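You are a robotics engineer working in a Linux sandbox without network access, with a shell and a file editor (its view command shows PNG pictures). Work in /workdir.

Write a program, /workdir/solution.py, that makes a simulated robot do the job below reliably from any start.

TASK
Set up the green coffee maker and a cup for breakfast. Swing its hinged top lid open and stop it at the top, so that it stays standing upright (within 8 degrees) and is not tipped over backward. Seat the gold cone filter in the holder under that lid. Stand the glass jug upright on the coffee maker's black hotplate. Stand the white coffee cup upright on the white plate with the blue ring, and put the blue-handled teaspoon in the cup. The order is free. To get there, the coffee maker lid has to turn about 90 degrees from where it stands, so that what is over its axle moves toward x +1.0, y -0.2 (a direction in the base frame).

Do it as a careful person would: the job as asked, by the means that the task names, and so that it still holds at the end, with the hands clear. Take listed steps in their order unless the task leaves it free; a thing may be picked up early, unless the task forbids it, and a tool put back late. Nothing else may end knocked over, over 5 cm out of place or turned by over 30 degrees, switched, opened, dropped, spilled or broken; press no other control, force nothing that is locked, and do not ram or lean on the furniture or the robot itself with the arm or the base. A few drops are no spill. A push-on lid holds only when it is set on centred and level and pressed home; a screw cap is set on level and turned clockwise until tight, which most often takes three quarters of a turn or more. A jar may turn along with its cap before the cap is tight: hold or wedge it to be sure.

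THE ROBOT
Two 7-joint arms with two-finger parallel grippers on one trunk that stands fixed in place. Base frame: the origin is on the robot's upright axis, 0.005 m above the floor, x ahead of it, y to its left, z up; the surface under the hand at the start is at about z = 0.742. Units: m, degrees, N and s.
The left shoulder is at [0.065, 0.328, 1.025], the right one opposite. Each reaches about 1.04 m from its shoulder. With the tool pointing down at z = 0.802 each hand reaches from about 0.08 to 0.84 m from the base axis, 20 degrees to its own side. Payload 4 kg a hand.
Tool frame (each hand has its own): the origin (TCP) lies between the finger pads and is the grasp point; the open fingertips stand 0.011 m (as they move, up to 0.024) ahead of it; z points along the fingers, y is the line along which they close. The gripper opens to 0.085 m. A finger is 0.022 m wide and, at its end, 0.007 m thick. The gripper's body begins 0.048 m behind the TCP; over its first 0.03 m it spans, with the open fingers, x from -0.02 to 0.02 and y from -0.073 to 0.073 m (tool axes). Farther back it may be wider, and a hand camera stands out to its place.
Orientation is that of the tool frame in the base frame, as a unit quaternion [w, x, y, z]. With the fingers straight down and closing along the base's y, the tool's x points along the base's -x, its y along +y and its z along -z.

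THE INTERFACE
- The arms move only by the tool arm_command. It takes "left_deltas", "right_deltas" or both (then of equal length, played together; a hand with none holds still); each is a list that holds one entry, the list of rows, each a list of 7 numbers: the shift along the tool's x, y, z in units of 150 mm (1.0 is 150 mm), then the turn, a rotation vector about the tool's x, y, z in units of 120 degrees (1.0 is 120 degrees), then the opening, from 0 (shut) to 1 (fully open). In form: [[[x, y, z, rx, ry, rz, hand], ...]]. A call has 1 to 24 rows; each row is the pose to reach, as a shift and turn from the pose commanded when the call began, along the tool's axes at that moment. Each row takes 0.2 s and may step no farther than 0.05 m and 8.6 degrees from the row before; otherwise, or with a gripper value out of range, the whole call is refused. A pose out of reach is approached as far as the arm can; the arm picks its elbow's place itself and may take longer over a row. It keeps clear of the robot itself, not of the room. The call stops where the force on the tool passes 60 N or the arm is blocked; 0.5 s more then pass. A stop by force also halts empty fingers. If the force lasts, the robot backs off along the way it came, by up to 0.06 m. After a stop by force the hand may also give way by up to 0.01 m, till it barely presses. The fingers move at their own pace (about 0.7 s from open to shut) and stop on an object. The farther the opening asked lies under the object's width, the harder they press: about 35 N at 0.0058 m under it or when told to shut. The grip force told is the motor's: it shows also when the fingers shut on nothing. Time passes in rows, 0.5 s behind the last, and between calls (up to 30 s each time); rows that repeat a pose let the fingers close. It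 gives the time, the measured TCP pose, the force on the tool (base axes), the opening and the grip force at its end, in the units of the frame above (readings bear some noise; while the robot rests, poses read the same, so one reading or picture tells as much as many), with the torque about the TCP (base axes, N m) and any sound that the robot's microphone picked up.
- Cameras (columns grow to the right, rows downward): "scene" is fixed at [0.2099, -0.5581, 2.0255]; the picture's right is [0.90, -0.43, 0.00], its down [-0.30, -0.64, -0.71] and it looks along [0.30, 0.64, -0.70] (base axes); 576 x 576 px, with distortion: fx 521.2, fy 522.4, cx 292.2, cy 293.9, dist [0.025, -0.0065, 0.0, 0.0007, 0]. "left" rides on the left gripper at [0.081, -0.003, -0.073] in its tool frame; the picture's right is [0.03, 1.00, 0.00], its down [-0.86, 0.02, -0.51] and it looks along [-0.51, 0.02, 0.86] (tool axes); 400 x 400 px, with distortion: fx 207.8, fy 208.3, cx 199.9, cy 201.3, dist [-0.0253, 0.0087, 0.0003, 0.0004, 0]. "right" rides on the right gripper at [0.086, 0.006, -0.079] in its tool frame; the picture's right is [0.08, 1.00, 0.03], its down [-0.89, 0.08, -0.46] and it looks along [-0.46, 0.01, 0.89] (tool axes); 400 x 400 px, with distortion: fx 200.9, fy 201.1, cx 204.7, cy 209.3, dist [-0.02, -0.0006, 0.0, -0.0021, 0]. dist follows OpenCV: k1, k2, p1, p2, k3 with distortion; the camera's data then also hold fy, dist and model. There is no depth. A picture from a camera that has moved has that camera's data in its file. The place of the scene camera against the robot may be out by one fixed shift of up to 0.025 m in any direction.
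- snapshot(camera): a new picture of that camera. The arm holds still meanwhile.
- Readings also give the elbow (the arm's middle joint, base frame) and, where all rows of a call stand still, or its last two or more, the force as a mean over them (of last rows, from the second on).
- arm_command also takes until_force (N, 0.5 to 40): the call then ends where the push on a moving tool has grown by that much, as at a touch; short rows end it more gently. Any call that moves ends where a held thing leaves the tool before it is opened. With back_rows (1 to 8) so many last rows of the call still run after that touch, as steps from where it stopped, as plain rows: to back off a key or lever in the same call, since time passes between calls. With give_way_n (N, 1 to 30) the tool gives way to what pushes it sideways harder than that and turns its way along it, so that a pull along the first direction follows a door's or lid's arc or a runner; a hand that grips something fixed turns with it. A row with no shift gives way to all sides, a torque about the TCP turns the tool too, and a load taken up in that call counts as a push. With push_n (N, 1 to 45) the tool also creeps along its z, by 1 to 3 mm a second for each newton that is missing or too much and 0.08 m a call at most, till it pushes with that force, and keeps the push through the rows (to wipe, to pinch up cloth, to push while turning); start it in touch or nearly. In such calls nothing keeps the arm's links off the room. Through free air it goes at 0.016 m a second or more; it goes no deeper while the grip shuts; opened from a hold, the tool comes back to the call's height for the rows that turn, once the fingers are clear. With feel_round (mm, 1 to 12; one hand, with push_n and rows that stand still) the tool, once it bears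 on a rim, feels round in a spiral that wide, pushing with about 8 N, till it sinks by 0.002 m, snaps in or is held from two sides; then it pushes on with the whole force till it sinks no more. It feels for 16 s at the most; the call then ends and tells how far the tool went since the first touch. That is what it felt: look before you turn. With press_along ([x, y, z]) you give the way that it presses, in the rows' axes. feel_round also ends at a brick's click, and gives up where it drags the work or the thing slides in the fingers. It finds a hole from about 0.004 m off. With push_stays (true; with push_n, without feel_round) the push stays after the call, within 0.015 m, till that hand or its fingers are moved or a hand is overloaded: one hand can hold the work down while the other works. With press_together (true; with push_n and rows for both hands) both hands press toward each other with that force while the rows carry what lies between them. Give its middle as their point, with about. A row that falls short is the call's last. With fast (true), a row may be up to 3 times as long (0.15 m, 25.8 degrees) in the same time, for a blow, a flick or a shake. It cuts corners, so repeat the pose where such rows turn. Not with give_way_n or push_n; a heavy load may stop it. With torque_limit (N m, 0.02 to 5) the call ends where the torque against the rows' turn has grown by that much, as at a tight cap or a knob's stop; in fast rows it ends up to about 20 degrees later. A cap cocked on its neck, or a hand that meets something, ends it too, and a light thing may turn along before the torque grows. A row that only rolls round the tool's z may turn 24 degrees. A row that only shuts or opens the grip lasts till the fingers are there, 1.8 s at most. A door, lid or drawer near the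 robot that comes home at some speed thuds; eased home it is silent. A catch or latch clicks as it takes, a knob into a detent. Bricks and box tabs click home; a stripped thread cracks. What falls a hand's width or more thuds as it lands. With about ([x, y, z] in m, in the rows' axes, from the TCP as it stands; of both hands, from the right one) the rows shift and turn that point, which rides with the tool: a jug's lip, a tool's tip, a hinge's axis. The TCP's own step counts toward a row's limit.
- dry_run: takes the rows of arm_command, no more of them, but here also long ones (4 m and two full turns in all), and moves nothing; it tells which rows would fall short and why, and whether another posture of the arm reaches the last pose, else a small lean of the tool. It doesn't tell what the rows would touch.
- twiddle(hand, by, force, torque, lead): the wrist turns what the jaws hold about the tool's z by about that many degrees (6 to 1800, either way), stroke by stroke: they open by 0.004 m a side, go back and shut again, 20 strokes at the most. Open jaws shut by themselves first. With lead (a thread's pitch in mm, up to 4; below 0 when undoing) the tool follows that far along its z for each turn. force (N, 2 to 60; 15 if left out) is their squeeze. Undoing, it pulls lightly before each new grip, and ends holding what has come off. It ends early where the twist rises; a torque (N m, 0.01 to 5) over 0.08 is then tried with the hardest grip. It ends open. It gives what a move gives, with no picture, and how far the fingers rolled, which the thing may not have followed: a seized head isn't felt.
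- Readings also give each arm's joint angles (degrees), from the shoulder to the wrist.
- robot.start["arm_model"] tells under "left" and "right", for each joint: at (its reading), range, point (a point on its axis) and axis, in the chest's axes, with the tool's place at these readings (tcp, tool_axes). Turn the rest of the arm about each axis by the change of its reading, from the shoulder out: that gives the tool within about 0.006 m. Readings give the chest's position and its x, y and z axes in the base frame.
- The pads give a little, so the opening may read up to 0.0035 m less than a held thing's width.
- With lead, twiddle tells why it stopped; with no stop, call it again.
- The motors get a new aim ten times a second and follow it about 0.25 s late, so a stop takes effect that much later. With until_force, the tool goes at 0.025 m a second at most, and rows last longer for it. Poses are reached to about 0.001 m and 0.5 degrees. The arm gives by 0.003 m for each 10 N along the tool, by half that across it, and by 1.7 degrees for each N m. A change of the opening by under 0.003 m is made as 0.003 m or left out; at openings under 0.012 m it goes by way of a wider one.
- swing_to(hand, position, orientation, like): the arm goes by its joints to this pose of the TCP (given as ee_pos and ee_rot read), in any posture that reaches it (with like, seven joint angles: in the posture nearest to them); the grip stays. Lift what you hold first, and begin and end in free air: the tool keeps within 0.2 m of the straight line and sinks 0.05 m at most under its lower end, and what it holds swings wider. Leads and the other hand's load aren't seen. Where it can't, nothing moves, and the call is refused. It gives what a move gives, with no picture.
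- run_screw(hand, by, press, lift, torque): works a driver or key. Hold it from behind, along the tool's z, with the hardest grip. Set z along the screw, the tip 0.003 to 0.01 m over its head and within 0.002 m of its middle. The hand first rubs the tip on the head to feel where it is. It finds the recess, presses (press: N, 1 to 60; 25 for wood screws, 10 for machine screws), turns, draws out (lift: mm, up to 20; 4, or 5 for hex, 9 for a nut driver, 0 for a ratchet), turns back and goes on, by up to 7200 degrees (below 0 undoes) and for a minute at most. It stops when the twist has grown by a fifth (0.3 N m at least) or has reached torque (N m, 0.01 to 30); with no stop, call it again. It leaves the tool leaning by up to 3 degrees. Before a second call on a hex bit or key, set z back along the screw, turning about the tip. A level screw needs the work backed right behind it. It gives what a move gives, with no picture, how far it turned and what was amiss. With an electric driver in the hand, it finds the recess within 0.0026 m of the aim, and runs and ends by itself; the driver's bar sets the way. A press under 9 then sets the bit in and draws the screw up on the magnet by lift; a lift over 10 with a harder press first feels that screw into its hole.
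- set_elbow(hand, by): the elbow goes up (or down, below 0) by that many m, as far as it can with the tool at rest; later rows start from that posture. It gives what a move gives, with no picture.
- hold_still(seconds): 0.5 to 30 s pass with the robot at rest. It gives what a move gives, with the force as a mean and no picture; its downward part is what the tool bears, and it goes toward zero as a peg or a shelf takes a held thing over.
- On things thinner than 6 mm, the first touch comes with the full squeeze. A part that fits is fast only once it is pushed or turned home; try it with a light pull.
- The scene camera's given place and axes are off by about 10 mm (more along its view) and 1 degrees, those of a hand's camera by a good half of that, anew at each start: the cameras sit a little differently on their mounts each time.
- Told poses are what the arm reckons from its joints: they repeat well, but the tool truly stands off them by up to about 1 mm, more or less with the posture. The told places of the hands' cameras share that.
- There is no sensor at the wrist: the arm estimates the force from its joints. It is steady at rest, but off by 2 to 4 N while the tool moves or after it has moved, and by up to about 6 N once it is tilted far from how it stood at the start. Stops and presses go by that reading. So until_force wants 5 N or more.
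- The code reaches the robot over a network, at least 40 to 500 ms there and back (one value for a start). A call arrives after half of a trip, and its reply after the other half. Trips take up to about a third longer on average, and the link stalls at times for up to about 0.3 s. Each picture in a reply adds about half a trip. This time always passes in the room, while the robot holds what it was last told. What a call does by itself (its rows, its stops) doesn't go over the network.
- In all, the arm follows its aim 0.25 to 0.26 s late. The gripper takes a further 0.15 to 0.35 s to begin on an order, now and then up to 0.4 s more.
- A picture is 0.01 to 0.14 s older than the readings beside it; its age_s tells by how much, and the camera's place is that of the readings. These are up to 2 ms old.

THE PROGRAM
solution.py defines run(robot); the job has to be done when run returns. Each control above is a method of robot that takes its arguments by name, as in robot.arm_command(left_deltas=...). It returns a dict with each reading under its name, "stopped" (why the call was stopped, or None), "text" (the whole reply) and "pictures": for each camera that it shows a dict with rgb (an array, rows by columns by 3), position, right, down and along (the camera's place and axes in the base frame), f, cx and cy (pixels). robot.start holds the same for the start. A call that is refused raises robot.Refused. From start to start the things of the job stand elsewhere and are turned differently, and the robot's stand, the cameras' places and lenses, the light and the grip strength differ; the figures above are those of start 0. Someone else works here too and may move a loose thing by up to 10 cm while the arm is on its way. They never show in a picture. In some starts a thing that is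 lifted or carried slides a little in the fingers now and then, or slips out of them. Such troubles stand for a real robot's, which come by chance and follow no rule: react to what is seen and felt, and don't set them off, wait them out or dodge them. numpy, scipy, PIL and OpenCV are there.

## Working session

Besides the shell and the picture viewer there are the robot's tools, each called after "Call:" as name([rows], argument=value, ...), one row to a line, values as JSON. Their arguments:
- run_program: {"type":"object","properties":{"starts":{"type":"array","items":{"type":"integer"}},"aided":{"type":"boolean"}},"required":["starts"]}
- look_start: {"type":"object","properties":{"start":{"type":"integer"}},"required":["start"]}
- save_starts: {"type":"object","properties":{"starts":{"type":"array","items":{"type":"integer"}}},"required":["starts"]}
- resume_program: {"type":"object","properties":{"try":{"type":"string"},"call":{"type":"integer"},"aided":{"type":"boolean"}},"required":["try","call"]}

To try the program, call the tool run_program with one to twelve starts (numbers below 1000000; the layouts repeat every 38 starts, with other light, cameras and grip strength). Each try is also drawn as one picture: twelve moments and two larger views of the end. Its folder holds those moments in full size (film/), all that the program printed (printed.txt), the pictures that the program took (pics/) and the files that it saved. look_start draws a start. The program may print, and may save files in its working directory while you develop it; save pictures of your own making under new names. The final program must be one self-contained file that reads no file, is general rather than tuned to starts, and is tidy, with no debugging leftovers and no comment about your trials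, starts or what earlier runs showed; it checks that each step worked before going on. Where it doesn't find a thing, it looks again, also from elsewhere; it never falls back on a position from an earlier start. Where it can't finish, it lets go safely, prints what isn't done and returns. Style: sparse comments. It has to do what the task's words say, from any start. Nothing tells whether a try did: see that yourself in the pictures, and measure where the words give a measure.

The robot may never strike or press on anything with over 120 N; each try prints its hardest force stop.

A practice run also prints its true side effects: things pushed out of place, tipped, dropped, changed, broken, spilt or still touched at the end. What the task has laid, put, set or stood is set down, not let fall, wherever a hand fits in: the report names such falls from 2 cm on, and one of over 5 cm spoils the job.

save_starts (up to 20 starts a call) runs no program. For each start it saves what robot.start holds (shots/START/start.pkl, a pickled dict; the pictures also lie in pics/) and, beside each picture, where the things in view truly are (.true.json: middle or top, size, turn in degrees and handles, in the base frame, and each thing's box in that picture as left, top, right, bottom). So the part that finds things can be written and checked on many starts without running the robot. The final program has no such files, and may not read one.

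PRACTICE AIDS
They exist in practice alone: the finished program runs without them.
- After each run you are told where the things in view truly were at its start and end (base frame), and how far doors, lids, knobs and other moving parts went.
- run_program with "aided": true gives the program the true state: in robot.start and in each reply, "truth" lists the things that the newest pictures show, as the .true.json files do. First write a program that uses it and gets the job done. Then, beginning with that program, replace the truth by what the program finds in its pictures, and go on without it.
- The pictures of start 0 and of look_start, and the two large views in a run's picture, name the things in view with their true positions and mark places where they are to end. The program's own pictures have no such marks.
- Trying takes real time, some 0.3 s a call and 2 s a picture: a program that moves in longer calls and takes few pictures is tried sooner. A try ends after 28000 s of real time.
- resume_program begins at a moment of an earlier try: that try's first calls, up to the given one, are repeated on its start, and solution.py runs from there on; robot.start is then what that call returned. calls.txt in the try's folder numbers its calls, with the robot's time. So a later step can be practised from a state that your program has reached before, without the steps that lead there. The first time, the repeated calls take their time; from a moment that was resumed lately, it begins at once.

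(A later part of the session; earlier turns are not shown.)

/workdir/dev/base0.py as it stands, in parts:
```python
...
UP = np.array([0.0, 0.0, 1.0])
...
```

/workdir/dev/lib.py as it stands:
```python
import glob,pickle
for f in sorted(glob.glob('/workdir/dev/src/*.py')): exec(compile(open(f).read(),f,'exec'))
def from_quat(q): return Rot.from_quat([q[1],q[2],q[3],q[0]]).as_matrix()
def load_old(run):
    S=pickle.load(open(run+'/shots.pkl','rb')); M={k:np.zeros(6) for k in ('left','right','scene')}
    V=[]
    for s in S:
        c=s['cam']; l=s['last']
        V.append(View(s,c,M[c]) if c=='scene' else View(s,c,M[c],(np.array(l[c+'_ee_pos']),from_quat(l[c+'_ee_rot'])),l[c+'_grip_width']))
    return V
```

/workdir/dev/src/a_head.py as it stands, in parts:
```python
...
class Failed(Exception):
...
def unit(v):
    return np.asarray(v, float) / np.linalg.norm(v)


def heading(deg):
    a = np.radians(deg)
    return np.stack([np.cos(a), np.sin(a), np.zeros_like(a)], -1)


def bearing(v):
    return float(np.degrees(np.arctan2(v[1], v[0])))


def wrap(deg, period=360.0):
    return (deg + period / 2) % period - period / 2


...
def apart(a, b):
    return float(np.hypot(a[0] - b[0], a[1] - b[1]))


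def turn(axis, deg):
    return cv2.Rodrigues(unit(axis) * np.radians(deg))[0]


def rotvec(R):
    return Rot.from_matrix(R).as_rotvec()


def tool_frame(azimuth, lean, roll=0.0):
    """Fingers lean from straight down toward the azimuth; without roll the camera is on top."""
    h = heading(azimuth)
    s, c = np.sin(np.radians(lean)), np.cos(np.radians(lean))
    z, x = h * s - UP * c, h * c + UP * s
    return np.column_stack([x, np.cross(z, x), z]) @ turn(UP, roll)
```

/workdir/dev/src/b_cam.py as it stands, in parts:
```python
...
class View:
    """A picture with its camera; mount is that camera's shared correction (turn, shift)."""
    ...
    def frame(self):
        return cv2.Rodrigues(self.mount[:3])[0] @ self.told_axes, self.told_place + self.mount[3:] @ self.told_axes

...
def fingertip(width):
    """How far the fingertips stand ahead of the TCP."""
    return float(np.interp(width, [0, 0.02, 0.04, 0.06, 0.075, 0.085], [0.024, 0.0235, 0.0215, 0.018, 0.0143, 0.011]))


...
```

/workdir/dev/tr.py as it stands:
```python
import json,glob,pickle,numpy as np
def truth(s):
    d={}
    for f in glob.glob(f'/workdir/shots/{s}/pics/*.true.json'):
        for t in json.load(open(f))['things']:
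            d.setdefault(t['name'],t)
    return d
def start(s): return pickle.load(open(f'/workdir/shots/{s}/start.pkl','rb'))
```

```bash
cd /workdir/dev; cat > src/c_kin.py <<'E'


# ---------------------------------------------------------------- arm and room models

def between(start, poses, step, degrees):
    """Poses in small steps from start through all the given ones."""
    path = []
    for (p0, R0), (p1, R1) in zip([start] + poses, poses):
        swing = rotvec(R0.T @ R1)
        count = int(max(np.linalg.norm(p1 - p0) / step, np.degrees(np.linalg.norm(swing)) / degrees)) + 1
        path += [(p0 + (p1 - p0) * t, R0 @ cv2.Rodrigues(swing * t)[0]) for t in np.arange(1, count + 1) / count]
    return path


def compose(a, b):
    return a[0] + a[1] @ b[0], a[1] @ b[1]


def inverse(a):
    return -a[1].T @ a[0], a[1].T


def shifted(pose, shift):
    return pose[0] + shift, pose[1]


def backed(pose, distance):
    return shifted(pose, -distance * pose[1][:, 2])


class Arm:
    SEEDS = np.radians([[0, -10, 0, 100, 0, 60, 0], [45, -30, 35, 105, 0, 55, 10], [100, -45, 75, 95, 10, 70, 50],
                        [-40, 35, -60, 80, 10, 60, 40], [-30, 20, 0, 70, 0, 50, 0], [-45, -25, -40, 105, 0, 55, -30],
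                        [0, 5, 0, 90, 120, -70, -90], [0, 5, 0, 90, -120, -70, 90]])

    def __init__(self, model, chest, chest_axes):
        to_base = np.array(chest_axes, float).T
        self.home = np.radians(model["at"])
        self.limits = np.radians(model["range"])
        self.points = chest + np.array(model["point"]) @ to_base.T
        self.axes = np.array([unit(to_base @ a) for a in model["axis"]])
        self.links = np.diff(np.vstack([self.points, chest + to_base @ model["tcp"]]), axis=0)
        self.tool_axes = Rot.from_matrix(to_base @ np.array(model["tool_axes"]).T).as_matrix()

    def forward(self, q):
        """Tool pose, joint places and joint axes."""
        R, p = np.eye(3), self.points[0]
        joints, axes = np.empty((7, 3)), np.empty((7, 3))
        for i, change in enumerate(self.axes * (q - self.home)[:, None]):
            joints[i], axes[i] = p, R @ self.axes[i]
            R = R @ cv2.Rodrigues(change)[0]
            p = p + R @ self.links[i]
        return (p, R @ self.tool_axes), joints, axes

    def settle(self, q, pose, rounds):
        """Least joint motion from q to the pose, as the arm's own controller goes."""
        for _ in range(rounds):
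            (p, R), joints, axes = self.forward(q)
            error = np.concatenate([pose[0] - p, cv2.Rodrigues(pose[1] @ R.T)[0].ravel()])
            if np.abs(error).max() < 3e-4:
                return q
            J = np.hstack([np.cross(axes, p - joints), axes]).T
            change = J.T @ np.linalg.solve(J @ J.T + 1e-5 * np.eye(6), error)
            q = q + change / max(1.0, np.abs(change).max() / 0.5)
        return None

    def slack(self, q):
        """Degrees left to the nearest joint limit, counting a nearly straight elbow as one."""
        return np.degrees(min((q - self.limits[:, 0]).min(), (self.limits[:, 1] - q).min(), q[3] - 0.3))

    def may_reach(self, pose):
        return 0.26 < np.linalg.norm(backed(pose, 0.31)[0] - self.points[1]) < 0.725

    def postures(self, pose, near):
        found = []
        for seed in [near, *self.SEEDS]:
            q = self.settle(seed, pose, 25)
            if q is not None:
                q = wrap(q, 2 * np.pi)
                if self.slack(q) > 6 and all(np.abs(q - other).max() > 0.25 for other in found):
                    found.append(q)
        return sorted(found, key=lambda q: np.linalg.norm(q - near) - 0.04 * min(self.slack(q), 30))

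    def follow(self, q, poses):
        """The postures on a straight way through the poses, or None if the arm cannot keep to it."""
        track = [q]
        for pose in between(self.forward(q)[0], poses, 0.02, 5):
            q = self.settle(q, pose, 6)
            if q is None or self.slack(q) < min(5, self.slack(track[0]) - 1) or np.abs(q - track[-1]).max() > 0.3:
                return None
            track.append(q)
        return track


def hand_balls(width):
    """Balls (x, y, z, radius) that cover the hand in the tool frame; the pads come first."""
    tip, gap = fingertip(width), width / 2
    balls = [(x, side * (gap + 0.004), tip - back, 0.004)
             for side in (-1, 1) for x in (-0.007, 0.007) for back in (0.004, 0.017, 0.03)]
    for side in (-1, 1):
        balls += [(0, side * (gap + 0.012), tip - 0.047, 0.017), (0, side * (0.035 + 0.6 * gap), -0.042, 0.016),
                  (0, side * (0.053 + 0.2 * gap), -0.066, 0.015), (0, side * (0.04 + 0.45 * gap), -0.088, 0.016),
                  (0, side * 0.018, -0.068, 0.022), (0.064, side * 0.03, -0.161, 0.021)]
    balls += [(0, 0, -0.1, 0.033), (0, 0, -0.13, 0.042), (0, 0, -0.17, 0.042), (0, 0, -0.21, 0.044),
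              (0, 0, -0.26, 0.055), (0, 0, -0.31, 0.07), (0.085, 0, -0.102, 0.026), (0.055, 0, -0.118, 0.013),
              (-0.043, 0, -0.099, 0.02), (-0.043, 0, -0.115, 0.02)]
    return np.array(balls)


PADS = 12


def placed(balls, pose):
    return np.column_stack([pose[0] + balls[:, :3] @ pose[1].T, balls[:, 3]])


def link_balls(joints):
    t = np.linspace(0.2, 1, 6)[:, None]
    centres = np.vstack([joints[1] + (joints[3] - joints[1]) * t, joints[3] + (joints[5] - joints[3]) * t])
    return np.column_stack([centres, np.full(len(centres), 0.068)])


def box(pose, low, high):
    middle, half = (np.array(high) + low) / 2, (np.array(high) - low) / 2

    def distance(points):
        out = np.abs((points - pose[0]) @ pose[1] - middle) - half
        return np.linalg.norm(np.maximum(out, 0), axis=1) + np.minimum(out.max(1), 0)
    return distance


def cone(pose, low, high, low_radius, high_radius):
    def distance(points):
        x, y, z = ((points - pose[0]) @ pose[1]).T
        side = np.hypot(x, y) - np.interp(z, [low, high], [low_radius, high_radius])
        end = np.maximum(low - z, z - high)
        return np.hypot(np.maximum(side, 0), np.maximum(end, 0)) + np.minimum(np.maximum(side, end), 0)
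    return distance


def cloud(balls):
    return lambda points: (np.linalg.norm(points[:, None] - balls[:, :3], axis=2) - balls[:, 3]).min(1)


def clearance(balls, solids):
    return min((solid(balls[:, :3]) - balls[:, 3]).min() for solid in solids)
E
cat > src/d_things.py <<'E'


# ---------------------------------------------------------------- shapes of the things
# Each thing's frame has its origin under its middle (the maker's: under the hotplate) and z up.
# x points to the maker's back, to a handle, along the filter's bar, or to the spoon's bowl.

HOTPLATE_HEIGHT, HOTPLATE_RADIUS = 0.03, 0.058
HOLDER_TOP = 0.305
HINGE = np.array([0.181, 0.0, 0.312])
COLLAR_TOP, COLLAR_BOTTOM, COLLAR_RADIUS = 0.136, 0.109, 0.051
JUG_GRIP = np.array([0.079, 0.0, 0.127])
FILTER_RIM, FILTER_RADIUS, FILTER_BAR = 0.086, 0.059, 0.104
CUP_HEIGHT = 1.705  # in radii


def standing(place, yaw=0.0, **more):
    return Thing(pose=(np.asarray(place, float), turn(UP, yaw)), **more)


def yaw_of(pose):
    return bearing(pose[1][:, 0])


def tilt_of(pose):
    return float(np.degrees(np.arccos(np.clip(pose[1][2, 2], -1, 1))))


def lid_pose(maker, angle):
    return compose(maker.pose, (HINGE, turn([0, 1, 0], angle)))


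def solids_of(name, thing):
    """The thing's solids; the part that the fingers take is listed under the thing's name and 'grip'."""
    pose = thing.pose
    if name == "maker":
        lid = lid_pose(thing, thing.lid)
        return {"base": box(pose, (-0.09, -0.08, 0), (0.185, 0.08, HOTPLATE_HEIGHT)),
                "column": box(pose, (0.066, -0.078, 0), (0.185, 0.078, HOLDER_TOP)),
                "holder": cone(pose, 0.189, HOLDER_TOP, 0.061, 0.081),
                "lid": box(lid, (-0.2, -0.083, -0.007), (0.005, 0.083, 0.011)),
                "lid front": cone(compose(lid, (HINGE * [-1, 0, 0], np.eye(3))), -0.007, 0.011, 0.088, 0.088),
                "tab": box(lid, (-0.279, -0.027, -0.005), (-0.25, 0.027, 0.005)),
                "wall": box(pose, (0.27, -2, -1), (1, 2, 2)),
                "hood": box(pose, (-0.24, 0.23, 0.68), (1, 1, 2)),
                "shelf": box(pose, (0.02, -2, 0.57), (1, -0.4, 2)),
                "tap": box(pose, (0.05, -0.85, 0), (1, -0.52, 0.17))}
    if name == "jug":
        return {"body": cone(pose, 0, 0.137, 0.066, 0.051), "grip": box(pose, (0.05, -0.011, 0.04), (0.112, 0.011, 0.14))}
    if name == "filter":
        return {"body": cone(pose, 0, 0.089, 0.028, 0.063), "grip": box(pose, (-0.06, -0.004, 0.08), (0.06, 0.004, 0.108))}
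    if name == "cup":
        r = thing.radius
        return {"grip": cone(pose, 0, CUP_HEIGHT * r, r, r), "handle": box(pose, (r, -0.004, 0.3 * r), (1.95 * r, 0.004, 1.6 * r))}
    if name == "spoon":
        half = thing.length / 2
        return {"grip": box(pose, (-half, -0.014, 0), (half, 0.014, 0.009))}
    return {"body": cone(pose, 0, thing.height, thing.radius, thing.radius)}


def balls_of(name, thing):
    """Balls that cover a carried thing, in its frame."""
    if name == "spoon":
        return np.array([(x * thing.length, 0, 0.004, 0.01) for x in np.linspace(-0.45, 0.42, 7)])
    if name == "cup":
        r = thing.radius
        rings, extra = [(0.4 * r, 0.3 * r, 0.3 * r), (0.7 * r, 0.9 * r, 0.35 * r), (0.7 * r, 1.4 * r, 0.35 * r)], [(1.5 * r, 0, r, 0.5 * r)]
    elif name == "jug":
        rings, extra = [(0.05, 0.012, 0.012), (0.042, 0.045, 0.02), (0.036, 0.085, 0.02), (0.04, 0.125, 0.012)], [(0.099, 0, 0.06, 0.015)]
    else:
        rings, extra = [(0.02, 0.008, 0.008), (0.028, 0.042, 0.016), (0.054, 0.082, 0.009)], []
    return np.array([(*(heading(a)[:2] * ring), z, ball) for ring, z, ball in rings for a in range(0, 360, 30)] + extra)
E
cat > src/f_body.py <<'E'


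# ---------------------------------------------------------------- moving the robot

class Body:
    def __init__(self, robot):
        self.robot, self.reading = robot, robot.start
        chest = np.array(robot.start["chest position"])
        self.arms = {h: Arm(robot.start["arm_model"][h], chest, robot.start["chest axes"]) for h in HANDS}
        self.opening = {h: self.width(h) for h in HANDS}
        self.mounts = {name: np.zeros(6) for name in (*HANDS, "scene")}

    def pose(self, hand):
        w, x, y, z = self.reading[hand + "_ee_rot"]
        return np.array(self.reading[hand + "_ee_pos"], float), Rot.from_quat([x, y, z, w]).as_matrix()

    def joints(self, hand):
        return np.radians(self.reading[hand + "_joint angles"])

    def width(self, hand):
        return float(self.reading[hand + "_grip_width"])

    def balls(self, hand, q=None):
        pose, joints, _ = self.arms[hand].forward(self.joints(hand) if q is None else q)
        return np.vstack([placed(hand_balls(self.width(hand)), pose), link_balls(joints)])

    def view(self, camera, reply=None):
        picture = (reply or self.robot.snapshot(camera=camera))["pictures"][camera]
        if camera == "scene":
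            return View(picture, camera, self.mounts[camera])
        return View(picture, camera, self.mounts[camera], self.pose(camera), self.width(camera))

    def send(self, hand, steps, **guard):
        opening = float(np.clip(self.opening[hand] / FULL_OPEN, 0, 1))
        rows = [[*map(float, step), opening] for step in steps]
        self.reading = self.robot.arm_command(**{hand + "_deltas": [rows]}, **guard)
        return self.reading["stopped"]

    def move(self, hand, poses, step=0.03, degrees=7, **guard):
        """Straight through the poses; returns why it stopped short, or None."""
        path = between(self.pose(hand), poses, step, degrees)
        for first in range(0, len(path), 24):
            p0, R0 = self.pose(hand)
            if first and np.linalg.norm(p0 - path[first - 1][0]) > 0.012:
                return "fell short"
            steps = [[*(R0.T @ (p - p0) / 0.15), *(np.degrees(rotvec(R0.T @ R)) / 120)] for p, R in path[first:first + 24]]
            stopped = self.send(hand, steps, **guard)
            if stopped:
                return stopped
        return "fell short" if np.linalg.norm(self.pose(hand)[0] - path[-1][0]) > 0.012 else None

    def grip(self, hand, opening):
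        self.opening[hand] = opening
        self.send(hand, np.zeros((4, 6)))
        return self.width(hand)

    def swing(self, hand, goal):
        """By the joints to a posture, in pieces short enough to keep to the checked way."""
        start = self.joints(hand)
        count = int(np.abs(goal - start).max() / 0.9) + 1
        for t in np.arange(1, count + 1) / count:
            q = start + (goal - start) * t
            p, R = self.arms[hand].forward(q)[0]
            x, y, z, w = Rot.from_matrix(R).as_quat().tolist()
            self.reading = self.robot.swing_to(hand=hand, position=p.tolist(), orientation=[w, x, y, z], like=np.degrees(q).tolist())
            if self.reading["stopped"] or np.abs(self.joints(hand) - q).max() > 0.3:
                return False
        return True


class Planner:
    """Checks ways against the arm's limits and everything known to be in the room."""

    def __init__(self, body, things):
        self.body, self.things = body, things
        self.level = 0.9

    def solids(self, hand, skip=()):
        origin = (np.zeros(3), np.eye(3))
        other = HANDS[hand == "left"]
        found = [cloud(self.body.balls(other)[PADS:] + [0, 0, 0, 0.03]),
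                 box(origin, (-0.1, -0.06, 0), (0.03, 0.06, 2)), box(origin, (-0.15, -0.13, 1.43), (0.11, 0.13, 2))]
        for name, thing in self.things.items():
            found += [solid for part, solid in solids_of(name, thing).items() if name not in skip and (name, part) not in skip]
        return found

    def hand_room(self, hand, poses, width, solids):
        balls = np.array([placed(hand_balls(width), pose) for pose in poses])
        trunk = cone((self.body.arms[hand].points[1], np.eye(3)), -0.3, 0.07, 0.085, 0.085)
        above = (balls[:, PADS:, 2] - balls[:, PADS:, 3]).min() - self.level
        return min(above, clearance(balls.reshape(-1, 4), solids + [trunk]))

    def track(self, hand, q, poses, solids):
        """The last posture of a straight way through the poses, if the arm's links pass."""
        arm = self.body.arms[hand]
        postures = arm.follow(q, poses)
        if postures is None:
            return None
        balls = np.vstack([link_balls(arm.forward(q)[1]) for q in postures[::-2]])
        free = clearance(balls, solids) > 0.004 and (balls[:, 2] - balls[:, 3]).min() > self.level + 0.01
        return postures[-1] if free else None

    def entry(self, hand, poses, solids):
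        """A posture at the first pose from which the arm can follow the others."""
        for q in self.body.arms[hand].postures(poses[0], self.body.joints(hand)):
            if self.track(hand, q, poses[1:], solids) is not None:
                return q
        return None

    def swing_room(self, hand, a, b, solids):
        """Least room on a swing, where less is asked for close to its ends."""
        arm, width = self.body.arms[hand], self.body.width(hand)
        count = int(np.abs(b - a).max() / 0.05) + 2
        states = [arm.forward(a + (b - a) * t) for t in np.linspace(0, 1, count)]
        tips = np.array([state[0][0] for state in states])
        wanted = np.minimum(0.02, 0.2 * np.minimum(*(np.linalg.norm(tips - tips[k], axis=1) for k in (0, -1))))
        balls = np.array([np.vstack([placed(hand_balls(width), pose), link_balls(joints)]) for pose, joints, _ in states])
        balls[..., 3] += wanted[:, None]
        balls = balls.reshape(-1, 4)
        own = self.hand_room(hand, [state[0] for state in states], width, [])
        return min(own, clearance(balls, solids), (balls[:, 2] - balls[:, 3]).min() - self.level)

    def way(self, hand, goal):
        """Postures to swing through to the goal."""
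        arm, start, solids = self.body.arms[hand], self.body.joints(hand), self.solids(hand)
        least = min(0.0, *(self.swing_room(hand, q, q, solids) - 0.001 for q in (start, goal)))
        if self.swing_room(hand, start, goal, solids) >= least:
            return [goal]
        random = np.random.default_rng(0)
        middles = [(start + goal) / 2 + random.normal(0, spread, 7) for spread in np.linspace(0.15, 1.0, 400)]
        for middle in middles:
            legs = (middle, middle), (start, middle), (middle, goal)
            if arm.slack(middle) > 5 and all(self.swing_room(hand, a, b, solids) >= (0.03 if a is b else least) for a, b in legs):
                return [middle, goal]
        raise Failed(f"no free way for the {hand} arm")

    def travel(self, hand, goal):
        for _ in range(3):
            if np.abs(self.body.joints(hand) - goal).max() < 0.02:
                return
            if all(self.body.swing(hand, q) for q in self.way(hand, goal)):
                return
        raise Failed(f"the {hand} arm does not get through")

    def go(self, hand, pose):
        """Takes the hand to the pose if there is room for it; tells whether there was."""
        solids = self.solids(hand)
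        if self.hand_room(hand, [pose], self.body.width(hand), solids) < 0.012:
            return False
        q = self.entry(hand, [pose], solids)
        if q is not None:
            self.travel(hand, q)
        return q is not None

    def carry(self, name, hands, grips, routes, touches=()):
        """The best way to take a thing and lead it along a route.

        grips: (cost, tool pose in the thing's frame, opening); routes: (cost, the thing's poses).
        """
        thing, options = self.things[name], []
        load = balls_of(name, thing)
        for hand in hands:
            arm = self.body.arms[hand]
            at_pick, on_way = self.solids(hand, [(name, "grip")]), self.solids(hand, [name])
            for_load = self.solids(hand, [name, *touches])
            least = min(0.004, clearance(placed(load, thing.pose), for_load) - 0.002)
            open_routes = [(cost, route) for cost, route in routes if least < clearance(
                np.vstack([placed(load, pose) for pose in between(thing.pose, route, 0.02, 12)]), for_load)]
            for grip_cost, grip, opening in grips:
                take = compose(thing.pose, grip)
                reach = [backed(take, d) for d in (HOVER, HOVER / 2, 0)]
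                room = self.hand_room(hand, reach, opening, at_pick) if all(map(arm.may_reach, reach)) else -1
                if room < 0.002:
                    continue
                for route_cost, route in open_routes:
                    poses = [compose(pose, grip) for pose in route]
                    poses = [reach[0], take, *poses, backed(poses[-1], HOVER)]
                    if all(map(arm.may_reach, poses)):
                        options.append(Thing(cost=grip_cost + route_cost + 300 * max(0.0, 0.014 - room), hand=hand, grip=grip,
                                             opening=opening, route=route, poses=poses, solids=on_way, room=room))
        for option in sorted(options, key=lambda o: o.cost)[:400]:
            path = between(option.poses[2], option.poses[3:], 0.025, 10)
            if self.hand_room(option.hand, path, option.opening, option.solids) > min(0.008, option.room):
                option.posture = self.entry(option.hand, option.poses, option.solids)
                if option.posture is not None:
                    return option
        return None


HOVER = 0.065
E
cat > src/g_plans.py <<'E'


# ---------------------------------------------------------------- grips and routes

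def pinch(point, azimuth, lean, width, depth=0.018, roll=0):
    """The tool pose whose fingertips, shut to that width, end so far past the point."""
    R = tool_frame(azimuth, lean, roll)
    return np.asarray(point, float) + R[:, 2] * (depth - fingertip(width)), R


def in_maker(maker, u, v, z):
    return maker.pose[0] + maker.pose[1] @ [u, v, z]


def jug_grips():
    return [(abs(lean - 68) / 15, pinch(JUG_GRIP, 180, lean, 0.02), 0.05) for lean in (68, 60, 76)]


def jug_routes(things):
    """Up to just over the hotplate's height, then in under the holder with the handle outward."""
    maker, (p, R) = things["maker"], things["jug"].pose
    z = HOTPLATE_HEIGHT + 0.011
    routes = []
    for handle, side in itertools.product(range(105, 256, 15), (135, 155, 180)):
        end = maker.pose[1] @ turn(UP, handle)
        gate = in_maker(maker, *heading(side)[:2] * 0.145, z)
        route = [(at(p, gate[2]), R), (gate, end), (in_maker(maker, -0.001, 0, z), end), (in_maker(maker, -0.001, 0, HOTPLATE_HEIGHT), end)]
        routes.append((abs(handle - 150) / 60 + abs(side - 150) / 60 + np.linalg.norm(rotvec(R.T @ end)) / 2, route))
    return routes


def filter_grips():
    return [(abs(lean - 52) / 15, pinch(UP * FILTER_BAR, azimuth, lean, 0.007, 0.015), 0.04)
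            for azimuth in (0, 180) for lean in (52, 60, 44, 66)]


def filter_routes(things):
    """Up beside the maker, over the holder and down into it."""
    maker, (p, R) = things["maker"], things["filter"].pose
    over = in_maker(maker, 0, 0, HOLDER_TOP + 0.018)
    beside = over + 0.165 * unit(at(p - over, 0))
    routes = []
    for yaw, swing in itertools.product(range(0, 360, 15), (0, -15, 15)):
        end = turn(UP, yaw)
        high = end @ turn([0, 1, 0], swing)
        route = [(p + UP * 0.03, R), (at(p, p[2] + 0.13), R), (beside, high), (over, high), (over - UP * 0.07, end), (in_maker(maker, 0, 0, 0.2), end)]
        routes.append((abs(swing) / 8 + np.linalg.norm(rotvec(R.T @ end)) / 2, route))
    return routes


def turning_grips(name):
    """Grips from above, with which the wrist can turn a thing where it stands."""
    point, width, opening = (JUG_GRIP + [-0.004, 0, 0.002], 0.02, 0.05) if name == "jug" else (UP * FILTER_BAR, 0.007, 0.04)
    leans = (0, 15, 30, 45) if name == "jug" else (0, -20, 20)
    return [(abs(lean - 15) / 60, pinch(point, 180, lean, width, 0.014, roll), opening) for lean in leans for roll in (0, 180)]


def turning_routes(thing, goals):
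    """goals: (cost, place, yaw)."""
    p, yaw = thing.pose[0], yaw_of(thing.pose)
    routes = []
    for cost, place, goal in goals:
        short = wrap(goal - yaw)
        for angle in (short, short - np.copysign(360, short)):
            if abs(angle) < 230:
                route = [(p + (place - p) * t + UP * 0.012, turn(UP, yaw + angle * t)) for t in (0, 1 / 3, 2 / 3, 1)]
                routes.append((cost + abs(angle) / 180, route + [(place, route[-1][1])]))
    return routes


def cup_grips(cup):
    r = cup.radius
    return [(abs(lean - 25) / 30 + roll / 180, pinch(UP * 1.2 * r, azimuth, lean, 2 * r, 0.012, roll), FULL_OPEN)
            for azimuth in range(0, 360, 15) for lean, roll in ((25, 0), (10, 0), (40, 0), (55, 0), (5, 180), (20, 180))]


def cup_routes(things):
    maker, plate, (p, R) = things["maker"], things["plate"], things["cup"].pose
    goal, z = plate.pose[0], plate.pose[0][2] + plate.height + 0.014
    routes = []
    for angle, detour in itertools.product(range(-120, 121, 30), (0, 0.05, 0.1)):
        middle = (p + goal) / 2
        middle = middle + detour * unit(at(middle - maker.pose[0], 0))
        end = turn(UP, yaw_of((p, R)) + angle)
        route = [(at(p, z), R), (at(middle, z), turn(UP, angle / 2) @ R), (at(goal, z), end), (goal + UP * 0.3 * plate.height, end)]
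        routes.append((abs(angle) / 120 + detour * 5, route))
    return routes


def spoon_grips(spoon):
    grips = []
    for along, lean, roll, side in itertools.product((-0.28, -0.2, -0.36), (20, 10, 30, 0, -12), (0, 180), (0, -12, 12)):
        R = turn([1, 0, 0], side) @ tool_frame(0, lean, roll)
        lowest = 0.011 * abs(R[2, 0]) + 0.016 * abs(R[2, 1])
        tip = np.array([along * spoon.length + 0.007 * np.sign(lean), 0, lowest + 0.001])
        grips.append((abs(along + 0.28) * 8 + abs(lean - 18) / 20 + abs(side) / 5, (tip - R[:, 2] * fingertip(0.008), R), 0.032))
    return grips


def spoon_routes(things):
    """Bowl first and steeply down into the cup, then over till the handle is near the rim."""
    spoon, cup = things["spoon"], things["cup"]
    (p, R), floor, r = spoon.pose, cup.pose[0], cup.radius

    def by_tip(tip, azimuth, slope):
        axes = turn(UP, azimuth) @ turn([0, 1, 0], slope)
        return tip - axes @ [spoon.length / 2, 0, 0.004], axes

    routes = []
    for azimuth, detour in itertools.product(range(0, 360, 15), (0, 0.07)):
        above = floor + UP * (CUP_HEIGHT * r + 0.015)
        ahead = heading(azimuth) * r
        middle = at((p + floor) / 2, above[2] + 0.02)
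        middle = middle + detour * unit(at(middle - things["maker"].pose[0], 0))
        angle = wrap(azimuth - yaw_of(spoon.pose))
        route = [(p + UP * 0.03, R), (middle, turn(UP, angle / 2) @ R @ turn([0, 1, 0], 20)), by_tip(above, azimuth, 65),
                 by_tip(floor + 0.2 * ahead + UP * 0.7 * r, azimuth, 65), by_tip(floor + 0.3 * ahead + UP * 0.25 * r, azimuth, 60)]
        routes.append((abs(angle) / 120 + detour * 5, route))
    return routes
E
cat > sim.py <<'E'
# offline planner check on the true layouts
from lib import *
from tr import *
import time,sys
def things_from_truth(t,old=None):
    o={}
    h=t.get('coffee maker hotplate')
    if h:
        l=t.get('coffee maker lid')
        yaw=bearing(np.array(l['pivot'])-h['top']) if l else h['yaw']+90
        o['maker']=standing(np.array(h['top'])-UP*.03,yaw,lid=l['now'] if l else 0)
    for n,k in (('jug','coffee jug'),('filter','coffee filter'),('cup','coffee cup'),('plate','side plate'),('spoon','teaspoon'),('roll','kitchen roll')):
        x=t.get(k)
        if not x: continue
        p=at(x['centre'],x['foot_top_z'][0]); s=x['size']
        if n in('jug','cup'): p=p-heading(x['yaw'])*(s[0]-s[1])/2
        o[n]=standing(p,x['yaw'],radius=s[1]/2,height=s[2],length=s[0],tilt=x['tilt'])
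    x=t.get('washing-up liquid cap')
    if x: o['bottle']=standing(at(x['centre'],x['foot_top_z'][1]-.192),radius=.037,height=.192)
    return o
class R0:
    def __init__(s,i): s.start=start(i)
REST={'left':(np.array([.30,.36,1.25]),tool_frame(-35,55)),'right':(np.array([.33,-.36,1.25]),tool_frame(40,55))}
def desc(o,T):
    if o is None: return 'NONE %.1fs'%(time.time()-T)
    z=o.poses[1][1][:,2]; e=o.poses[-1][1][:,2]
    return '%s c%.1f r%2d %d/%d>%d/%d %.1fs'%(o.hand[0],o.cost,o.room*1000,bearing(z),np.degrees(np.arccos(-z[2])),bearing(e),np.degrees(np.arccos(-e[2])),time.time()-T)
if __name__=='__main__':
  for i in eval(sys.argv[1]):
    b=Body(R0(i)); th=things_from_truth(truth(i)); P=Planner(b,th); P.level=th['maker'].pose[0][2]
    th['roll']=standing(in_maker(th['maker'],.205,-.17,0),radius=.052,height=.215)
    for h in HANDS: b.reading[h+'_joint angles']=np.degrees(b.arms[h].postures(REST[h],Arm.SEEDS[1])[0])
    out=[]
    T=time.time(); o=P.carry('jug',HANDS,jug_grips(),jug_routes(th),[('maker','base'),('maker','column')])
    if o is None:
        j=th['jug']; o=P.carry('jug',HANDS,turning_grips('jug'),turning_routes(j,[(abs(y-115)/40,j.pose[0],y) for y in (115,100,130)])); out.append('turn '+desc(o,T))
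        if o: j.pose=o.route[-1]
        T=time.time(); o=P.carry('jug',HANDS,jug_grips(),jug_routes(th),[('maker','base'),('maker','column')])
    out.append('J '+desc(o,T))
    if o: th['jug'].pose=o.route[-1]
    th['maker'].lid=90
    for n,g,r,t in (('filter',lambda:filter_grips(),filter_routes,[('maker','holder')]),('cup',lambda:cup_grips(th['cup']),cup_routes,['plate']),('spoon',lambda:spoon_grips(th['spoon']),spoon_routes,['cup','plate'])):
        T=time.time(); o=P.carry(n,HANDS,g(),r(th),t); out.append(n[0].upper()+' '+desc(o,T))
        if o: th[n].pose=o.route[-1]
    print(i,' | '.join(out),flush=True)
E
python3 sim.py "range(0,38,2)"
```

```text
0 turn l c0.2 r16 -35/15>-65/14 0.2s | J l c0.4 r17 -65/68>-54/68 0.2s | F NONE 0.6s | C l c0.0 r15 -7/25>-7/25 0.3s | S r c0.6 r33 9/19>135/39 0.4s
2 turn l c0.9 r17 0/0>0/0 0.3s | J l c0.5 r17 -65/68>-43/68 0.2s | F NONE 0.6s | C l c0.0 r14 47/25>47/25 0.2s | S r c0.6 r29 91/20>-29/39 0.3s
4 J r c1.2 r17 63/68>-10/68 0.2s | F NONE 0.5s | C l c0.0 r14 29/25>29/25 0.3s | S r c0.4 r30 85/19>-60/39 0.3s
6 J l c0.9 r17 -90/68>-57/68 0.2s | F NONE 0.5s | C r c3.8 r 5 53/40>143/40 0.2s | S r c4.7 r 4 0/0>15/59 0.3s
8 turn l c0.7 r16 177/14>-65/14 0.2s | J l c0.4 r17 -65/68>-55/68 0.2s | F NONE 0.5s | C l c0.0 r14 20/25>20/25 0.2s | S l c2.0 r13 11/10>30/50 0.3s
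10 turn l c0.6 r16 -169/14>-65/14 0.2s | J l c0.5 r17 -65/68>-51/68 0.2s | F NONE 0.5s | C l c0.0 r26 -17/25>-17/25 0.3s | S r c1.0 r29 0/0>15/59 0.2s
12 J l c0.6 r17 -77/68>-49/68 0.2s | F NONE 0.5s | C l c0.0 r14 49/25>49/25 0.2s | S NONE 0.2s
14 turn l c0.8 r17 0/0>0/0 0.2s | J l c0.5 r17 -65/68>-47/68 0.2s | F NONE 0.5s | C l c2.3 r 8 12/40>42/40 0.2s | S r c1.9 r23 0/0>75/59 0.2s
16 turn l c0.6 r16 -171/14>-65/14 0.2s | J l c0.6 r17 -65/68>-62/68 0.2s | F NONE 0.5s | C r c0.0 r40 54/25>54/25 0.3s | S r c0.5 r33 172/10>-15/50 0.3s
18 turn l c1.0 r17 0/0>0/0 0.2s | J l c0.6 r17 -65/68>-59/68 0.2s | F NONE 0.5s | C NONE 0.2s | S NONE 0.3s
20 turn l c0.5 r16 -159/14>-65/14 0.2s | J l c0.5 r17 -65/68>-43/68 0.2s | F NONE 0.5s | C l c0.0 r24 29/25>29/25 0.2s | S r c0.2 r33 -13/19>149/39 0.4s
22 turn l c0.4 r16 -144/14>-65/14 0.6s | J l c0.6 r17 -65/68>-58/68 0.2s | F NONE 0.5s | C l c0.0 r14 44/25>44/25 0.3s | S l c0.9 r19 10/19>89/39 0.3s
24 turn l c0.5 r16 -154/14>-65/14 0.4s | J l c0.5 r17 -65/68>-50/68 0.2s | F NONE 0.5s | C l c0.0 r14 -32/25>-32/25 0.3s | S r c3.3 r24 30/11>106/60 0.2s
26 J l c0.6 r17 -81/68>-46/68 0.2s | F NONE 0.5s | C l c0.0 r17 18/25>18/25 0.2s | S r c1.6 r33 -4/11>-15/72 0.2s
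28 turn l c0.7 r16 177/14>-65/14 0.2s | J l c0.4 r17 -65/68>-54/68 0.2s | F NONE 0.5s | C l c0.0 r16 -7/25>-7/25 0.3s | S NONE 0.1s
30 J r c1.3 r16 27/59>1/59 0.2s | F NONE 0.5s | C r c0.2 r14 85/25>85/25 0.2s | S r c1.1 r30 14/10>104/50 0.2s
32 J r c1.2 r17 69/68>-2/68 0.2s | F NONE 0.5s | C r c0.0 r16 54/25>54/25 0.2s | S r c0.6 r19 -47/29>135/29 0.3s
34 turn l c1.0 r17 0/0>0/0 0.2s | J l c0.4 r17 -65/68>-53/68 0.2s | F NONE 0.5s | C r c0.0 r24 103/25>103/25 0.2s | S r c0.8 r31 -3/10>135/50 0.2s
36 turn l c0.9 r17 0/0>0/0 0.2s | J l c0.4 r17 -65/68>-54/68 0.2s | F NONE 0.5s | C l c0.0 r20 23/25>23/25 0.3s | S r c0.5 r33 -173/10>0/50 0.2s
```

```bash
cd /workdir/dev; python3 - <<'E'
s=open('src/d_things.py').read()
s=s.replace('''"holder": cone(pose, 0.189, HOLDER_TOP, 0.061, 0.081),
''','''"holder": cone(pose, 0.189, 0.265, 0.061, 0.074),
                "rim": cloud(placed(np.array([(*heading(a)[:2] * 0.071, 0.294, 0.012) for a in range(0, 360, 12)]), pose)),
''')
open('src/d_things.py','w').write(s)
s=open('sim.py').read()
s=s.replace("[('maker','holder')]","[('maker','holder'),('maker','rim')]")
open('sim.py','w').write(s)
E
cat >> src/g_plans.py <<'E'


def lid_push(maker, angles, azimuth, leans):
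    """Poses of the shut fingers with the upper edge of their tips under the lid's front."""
    poses = []
    for angle in angles:
        R = maker.pose[1] @ tool_frame(azimuth, np.interp(angle, [0, 90], leans))
        reach = np.interp(angle, [0, 10, 30], [0.267, 0.265, 0.265])
        touch = compose(lid_pose(maker, angle), (np.array([-reach, 0, -0.005]), np.eye(3)))[0]
        poses.append((touch - R @ [0.011, 0.006 * np.clip(azimuth / 5, -1, 1), fingertip(0)], R))
    return poses
E
cat > e4.py <<'E'

import pickle
REST = {"left": (np.array([0.30, 0.36, 1.25]), tool_frame(-35, 55)), "right": (np.array([0.33, -0.36, 1.25]), tool_frame(40, 55))}

class Job:
    def __init__(s, robot):
        s.body = Body(robot); s.things = {}; s.planner = Planner(s.body, s.things); s.shots = []; s.truth = {}
        for c in ('left', 'right', 'scene'): s.snap(c, 'start', robot.start)
    def snap(s, cam, tag, reply=None):
        reply = reply or s.body.robot.snapshot(camera=cam)
        v = s.body.view(cam, reply); v.tag = tag
        s.truth.update({t['name']: t for t in reply['truth']}); v.truth = dict(s.truth)
        s.things.update(things_from_truth(s.truth)); s.planner.level = s.things['maker'].pose[0][2]
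        v.hands = {h: (s.body.pose(h), s.body.width(h)) for h in HANDS}
        s.shots.append(dict(vars(v), rgb=v.rgb.astype(np.uint8), cam=cam))
    def say(s, h, tag, r=None):
        b = s.body
        print(f"  {b.reading['time']} {tag} {h} p{np.round(b.pose(h)[0],4)} F{b.reading[h+'_ft_force']} w{b.width(h)} g{b.reading[h+'_gripper_force']} {r} {[v for k,v in b.reading.items() if 'sound' in k or 'heard' in k]}")
    def tell(s, name):
        k = {'jug':'coffee jug','filter':'coffee filter','cup':'coffee cup','spoon':'teaspoon'}[name]
        print('     ', {a: b for a, b in s.truth[k].items() if a in ('centre','yaw','tilt','foot_top_z')})
    def survey(s):
        P = s.planner
        for h in HANDS: P.go(h, REST[h]); s.say(h, 'rest')
        for c in ('left', 'right', 'scene'): s.snap(c, 'survey')
        for h, p, az, lean in (('left', (.42, .2, 1.15), -75, 28), ('left', (.38, .1, 1.17), -25, 72), ('right', (.52, -.2, 1.16), 75, 30), ('right', (.55, -.2, 1.18), 15, 68)):
            if P.go(h, (np.array(p), tool_frame(az, lean))): s.snap(h, 'survey')
            else: print('no view', h, p)
            if lean > 60: P.go(h, REST[h])
    def shift(s, name, grips, routes, touches, land, hands=HANDS):
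        b, P = s.body, s.planner
        for _ in range(3):
            o = P.carry(name, hands, grips(), routes(), touches)
            if o is None: print('no plan', name); return False
            h = o.hand; other = HANDS[h == 'left']
            P.go(other, REST[other])
            print(name, h, round(o.cost, 1), round(o.room, 3), np.degrees(o.posture).round())
            b.grip(h, o.opening); P.travel(h, o.posture); s.say(h, 'hover', np.degrees(b.joints(h) - o.posture).round())
            was = s.things[name].pose[0]
            s.snap(h, 'hover ' + name)
            if apart(was, s.things[name].pose[0]) < .003: break
            print('MOVED', name, was, s.things[name].pose[0])
        s.say(h, 'reach', b.move(h, [o.poses[1]], 0.01))
        b.grip(h, 0); s.say(h, 'shut'); s.snap(h, 'shut ' + name); s.tell(name)
        s.say(h, 'lift', b.move(h, o.poses[2:3], 0.01)); s.snap(h, 'lift ' + name); s.tell(name)
        s.say(h, 'carry', b.move(h, o.poses[3:land], 0.02)); s.snap(h, 'over ' + name); s.snap(other, 'over ' + name); s.tell(name)
        s.say(h, 'down', b.move(h, o.poses[land:-2] + [shifted(o.poses[-2], -UP * (.03 if name == 'filter' else .002))], 0.003, until_force=6)); s.snap(h, 'down ' + name); s.tell(name)
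        b.grip(h, o.opening); s.say(h, 'open')
        s.say(h, 'back', b.move(h, [backed(b.pose(h), HOVER)], 0.015)); s.snap(h, 'left ' + name); s.tell(name)
        P.go(h, REST[h])
        return True
    def lid(s):
        b, P, m = s.body, s.planner, s.things['maker']
        for h, az, leans in [(h, a * (1 if h == 'right' else -1), l) for l in ((90, 100), (82, 108)) for a in (15, 25, 5) for h in ('right', 'left')]:
            arc = lid_push(m, np.arange(0, 91, 5), az, leans)
            under = shifted(arc[0], -UP * .008)
            poses = [backed(under, .06), under, *arc, backed(arc[-1], .06)]
            q = P.entry(h, poses, P.solids(h))
            if q is not None: break
        print('lid', h, az, leans, np.degrees(q).round()); other = HANDS[h == 'left']
        b.grip(h, 0); P.travel(h, q); s.snap(h, 'hover lid')
        s.say(h, 'under', b.move(h, [under], .01, until_force=8))
        for a, c in ((0, 3), (3, 8), (8, 13), (13, 16), (16, 17), (17, 18), (18, 19)):
            s.say(h, 'arc', b.move(h, arc[a:c], .012)); s.snap(h, 'lid'); print(5 * (c - 1), s.things['maker'].lid)
        b.move(h, [poses[-1]], .01); s.snap(h, 'left lid'); s.snap(other, 'left lid'); s.snap('scene', 'left lid'); print(s.things['maker'].lid)
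        P.go(h, REST[h])

def run(robot):
    j = Job(robot); th = j.things
    try:
        j.survey()
        jug = lambda: j.shift('jug', jug_grips, lambda: jug_routes(th), [('maker', 'base'), ('maker', 'column')], -3)
        if not jug():
            j.shift('jug', lambda: turning_grips('jug'), lambda: turning_routes(th['jug'], [(abs(y - 115) / 40, th['jug'].pose[0], y) for y in (115, 100, 130)]), [], -2)
            jug()
        j.lid()
        j.shift('filter', filter_grips, lambda: filter_routes(th), [('maker', 'holder'), ('maker', 'rim')], -3)
        j.shift('cup', lambda: cup_grips(th['cup']), lambda: cup_routes(th), ['plate'], -2, ['right'])
        j.shift('spoon', lambda: spoon_grips(th['spoon']), lambda: spoon_routes(th), ['plate', 'cup'], -3, ['right'])
        for c in ('left', 'right', 'scene'): j.snap(c, 'end')
    finally:
        pickle.dump(j.shots, open('shots.pkl', 'wb'))
E
(cat src/*.py; sed -n '/^def things_from_truth/,/^    return o/p' sim.py; cat e4.py) > ../solution.py; python3 sim.py "range(1,12,2)"
```

```text
1 turn l c1.1 r17 0/0>0/0 0.3s | J l c0.4 r17 -65/68>-55/68 0.3s | F NONE 0.5s | C l c0.0 r27 -27/25>-27/25 0.3s | S r c1.5 r18 0/0>89/59 0.3s
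3 turn l c0.5 r16 -162/14>-65/14 0.3s | J l c0.5 r17 -65/68>-48/68 0.2s | F NONE 0.5s | C l c0.0 r19 -29/25>-29/25 0.3s | S r c6.9 r 2 -20/15>89/50 0.2s
5 turn l c0.8 r17 0/0>0/0 0.3s | J l c0.5 r17 -65/68>-44/68 0.2s | F NONE 0.5s | C l c0.0 r14 -7/25>-7/25 0.2s | S r c0.4 r33 111/20>-29/39 0.3s
7 turn l c0.4 r16 2/15>-65/14 0.9s | J l c0.6 r17 -65/68>-62/68 0.2s | F NONE 0.5s | C l c0.0 r20 3/25>3/25 0.3s | S r c1.3 r24 100/19>59/39 0.4s
9 turn l c0.6 r16 -166/14>-65/14 0.3s | J l c0.5 r17 -65/68>-47/68 0.2s | F NONE 0.5s | C r c0.2 r19 56/25>26/25 0.3s | S r c3.8 r28 100/11>-31/60 0.6s
11 turn l c0.6 r16 -170/14>-65/14 0.3s | J l c0.4 r17 -65/68>-52/68 0.2s | F NONE 0.5s | C l c0.0 r28 -50/25>-50/25 0.3s | S r c8.8 r 2 5/16>122/72 0.2s
```

Call:
run_program(starts=[0], aided=true)

```text
start 0: the program ran to its end; ended at 228 s after 124 calls; force stops 0; side effects: none; picture: runs/006_start0/film.png
truly, at the start (base frame, m): coffee maker lid middle [0.665, 0.072, 1.208], turned to -0.0 degrees (shut 0.0, open 100.0); coffee filter middle [0.38, -0.137, 0.949], turned 175.0 degrees; coffee jug middle [0.42, 0.251, 0.965], turned 145.0 degrees; coffee maker hotplate top [0.617, 0.08, 0.925], turned -99.0 degrees; coffee cup middle [0.679, -0.098, 0.921], turned 38.0 degrees; side plate middle [0.418, 0.052, 0.905], turned -79.0 degrees; teaspoon middle [0.597, -0.169, 0.899], turned 9.0 degrees; coffee cup1 top [0.668, -0.106, 0.899], turned 38.0 degrees; hob plus key middle [0.394, 0.421, 0.867], slid to -0.0 (shut 0.0, open 0.002); hob minus key middle [0.399, 0.471, 0.867], slid to -0.0 (shut 0.0, open 0.002); small front ring key middle [0.407, 0.56, 0.867], slid to -0.0 (shut 0.0, open 0.002); large back ring key middle [0.413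, 0.622, 0.867], slid to -0.0 (shut 0.0, open 0.002); oven temperature dial middle [0.331, 0.463, 0.763], turned to 0.0 degrees (shut 0.0, open 300.0); tap spout middle [0.679, -0.537, 0.988], turned to 0.0 degrees (shut -20.0, open 75.0); coffee maker switch middle [0.53, 0.041, 0.911], turned to -10.0 degrees (shut -10.0, open 10.0); coffee maker middle [0.665, 0.072, 1.048], turned -99.0 degrees
truly, at the end (base frame, m): coffee maker lid middle [0.799, 0.05, 1.339], turned to 91.0 degrees (shut 0.0, open 100.0); coffee filter middle [0.38, -0.137, 0.949], turned 175.0 degrees; coffee jug middle [0.602, 0.1, 0.995], turned 127.0 degrees; coffee maker hotplate top [0.617, 0.08, 0.925], turned -99.0 degrees; coffee cup middle [0.43, 0.06, 0.929], turned 38.0 degrees; side plate middle [0.418, 0.052, 0.905], turned -79.0 degrees; teaspoon middle [0.397, 0.071, 0.958], turned -47.0 degrees; coffee cup1 top [0.42, 0.052, 0.907], turned 38.0 degrees; hob plus key middle [0.394, 0.421, 0.867], slid to -0.0 (shut 0.0, open 0.002); hob minus key middle [0.399, 0.471, 0.867], slid to -0.0 (shut 0.0, open 0.002); small front ring key middle [0.407, 0.56, 0.867], slid to -0.0 (shut 0.0, open 0.002)
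truly, parts that move: coffee maker lid turns from 0 (shut) to 100 (open) degrees: -0 at the start, -0 to 91 on the way, 91 at the end; hob plus key slides from 0 (shut) to 2 (open) mm: -0 at the start, -0 to -0 on the way, -0 at the end; hob minus key slides from 0 (shut) to 2 (open) mm: -0 at the start, -0 to -0 on the way, -0 at the end; small front ring key slides from 0 (shut) to 2 (open) mm: -0 at the start, -0 to -0 on the way, -0 at the end; large back ring key slides from 0 (shut) to 2 (open) mm: -0 at the start, -0 to -0 on the way, -0 at the end; oven temperature dial turns from 0 (shut) to 300 (open) degrees: 0 at the start, 0 to 0 on the way, 0 at the end; tap spout turns from -20 (shut) to 75 (open) degrees: 0 at the start, 0 to 0 on the way, 0 at the end; coffee maker switch turns from -10 (shut) to 10 (open) degrees: -10 at the start, -10 to -10 on the way, -10 at the end
 F[0.4, 0.9, 0.2] w0.0852 g0.0 [-0.  0. -0.  0.  0. -0. -0.] []
  163.9 reach right p[ 0.6658 -0.1085  0.9369] F[-0.7, 1.3, 0.5] w0.0852 g0.0 None []
  166.1 shut right p[ 0.6656 -0.1083  0.9373] F[-0.6, 0.2, 0.6] w0.06 g34.8 None []
      {'centre': [0.679, -0.098, 0.921], 'yaw': 38.0, 'tilt': 0, 'foot_top_z': [0.895, 0.947]}
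  168.4 lift right p[ 0.6654 -0.1087  0.9712] F[0.2, 0.1, -1.6] w0.06 g34.5 None []
      {'centre': [0.679, -0.098, 0.955], 'yaw': 38.0, 'tilt': 0, 'foot_top_z': [0.929, 0.981]}
  173.7 carry right p[0.4173 0.052  0.97  ] F[-0.1, -0.1, 0.3] w0.06 g34.6 None []
      {'centre': [0.431, 0.062, 0.954], 'yaw': 38.0, 'tilt': 0, 'foot_top_z': [0.928, 0.98]}
  177.8 down right p[0.4166 0.0511 0.9453] F[-0.1, 0.4, 1.7] w0.06 g34.8 stopped in row 10 (right hand): the force on the tool changed by as much as was asked; the commanded pose now lies on the row's line, as far along as the tool got []
      {'centre': [0.43, 0.061, 0.929], 'yaw': 38.0, 'tilt': 0, 'foot_top_z': [0.903, 0.955]}
  180.5 open right p[0.4161 0.0501 0.9454] F[0.2, 0.9, 1.3] w0.0848 g0.1 None []
  182.4 back right p[0.3945 0.0346 1.004 ] F[0.4, 0.5, 0.6] w0.0848 g0.1 None []
      {'centre': [0.43, 0.06, 0.929], 'yaw': 38.0, 'tilt': 0, 'foot_top_z': [0.903, 0.955]}
spoon right 0.6 0.033 [ 48.  19.  38. 103. -15.  42.   4.]
  195.6 hover right p[ 0.5391 -0.1781  0.983 ] F[0.2, 1.0, 1.5] w0.032 g0.0 [-1. -0. -1.  0.  1. -0. -1.] []
  198.4 reach right p[ 0.5609 -0.175   0.9221] F[0.4, 0.4, 2.2] w0.032 g0.1 None []
  200.6 shut right p[ 0.5608 -0.175   0.9225] F[0.4, 0.4, 2.5] w0.0104 g34.9 None []
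      {'centre': [0.597, -0.17, 0.899], 'yaw': 9.0, 'tilt': 0, 'foot_top_z': [0.895, 0.903]}
  202.6 lift right p[ 0.5602 -0.1751  0.9519] F[0.7, 0.9, 0.8] w0.0104 g35.0 None []
      {'centre': [0.596, -0.17, 0.928], 'yaw': 9.0, 'tilt': 0, 'foot_top_z': [0.924, 0.932]}
  208.1 carry right p[0.4038 0.0668 1.0711] F[-0.5, 0.2, -0.1] w0.0104 g34.9 None []
      {'centre': [0.399, 0.071, 1.028], 'yaw': -44.0, 'tilt': 65, 'foot_top_z': [0.969, 1.088]}
  214.7 down right p[0.4042 0.065  1.0072] F[-0.8, -1.4, 0.1] w0.0104 g35.2 None []
      {'centre': [0.402, 0.066, 0.964], 'yaw': -45.0, 'tilt': 60, 'foot_top_z': [0.907, 1.021]}
  217.2 open right p[0.4042 0.065  1.0074] F[-0.9, -1.4, 0.2] w0.0325 g0.0 None []
  219.2 back right p[0.4335 0.0355 1.057 ] F[0.2, -0.6, -1.1] w0.032 g0.0 None []
      {'centre': [0.397, 0.071, 0.958], 'yaw': -47.0, 'tilt': 42, 'foot_top_z': [0.912, 1.004]}
```

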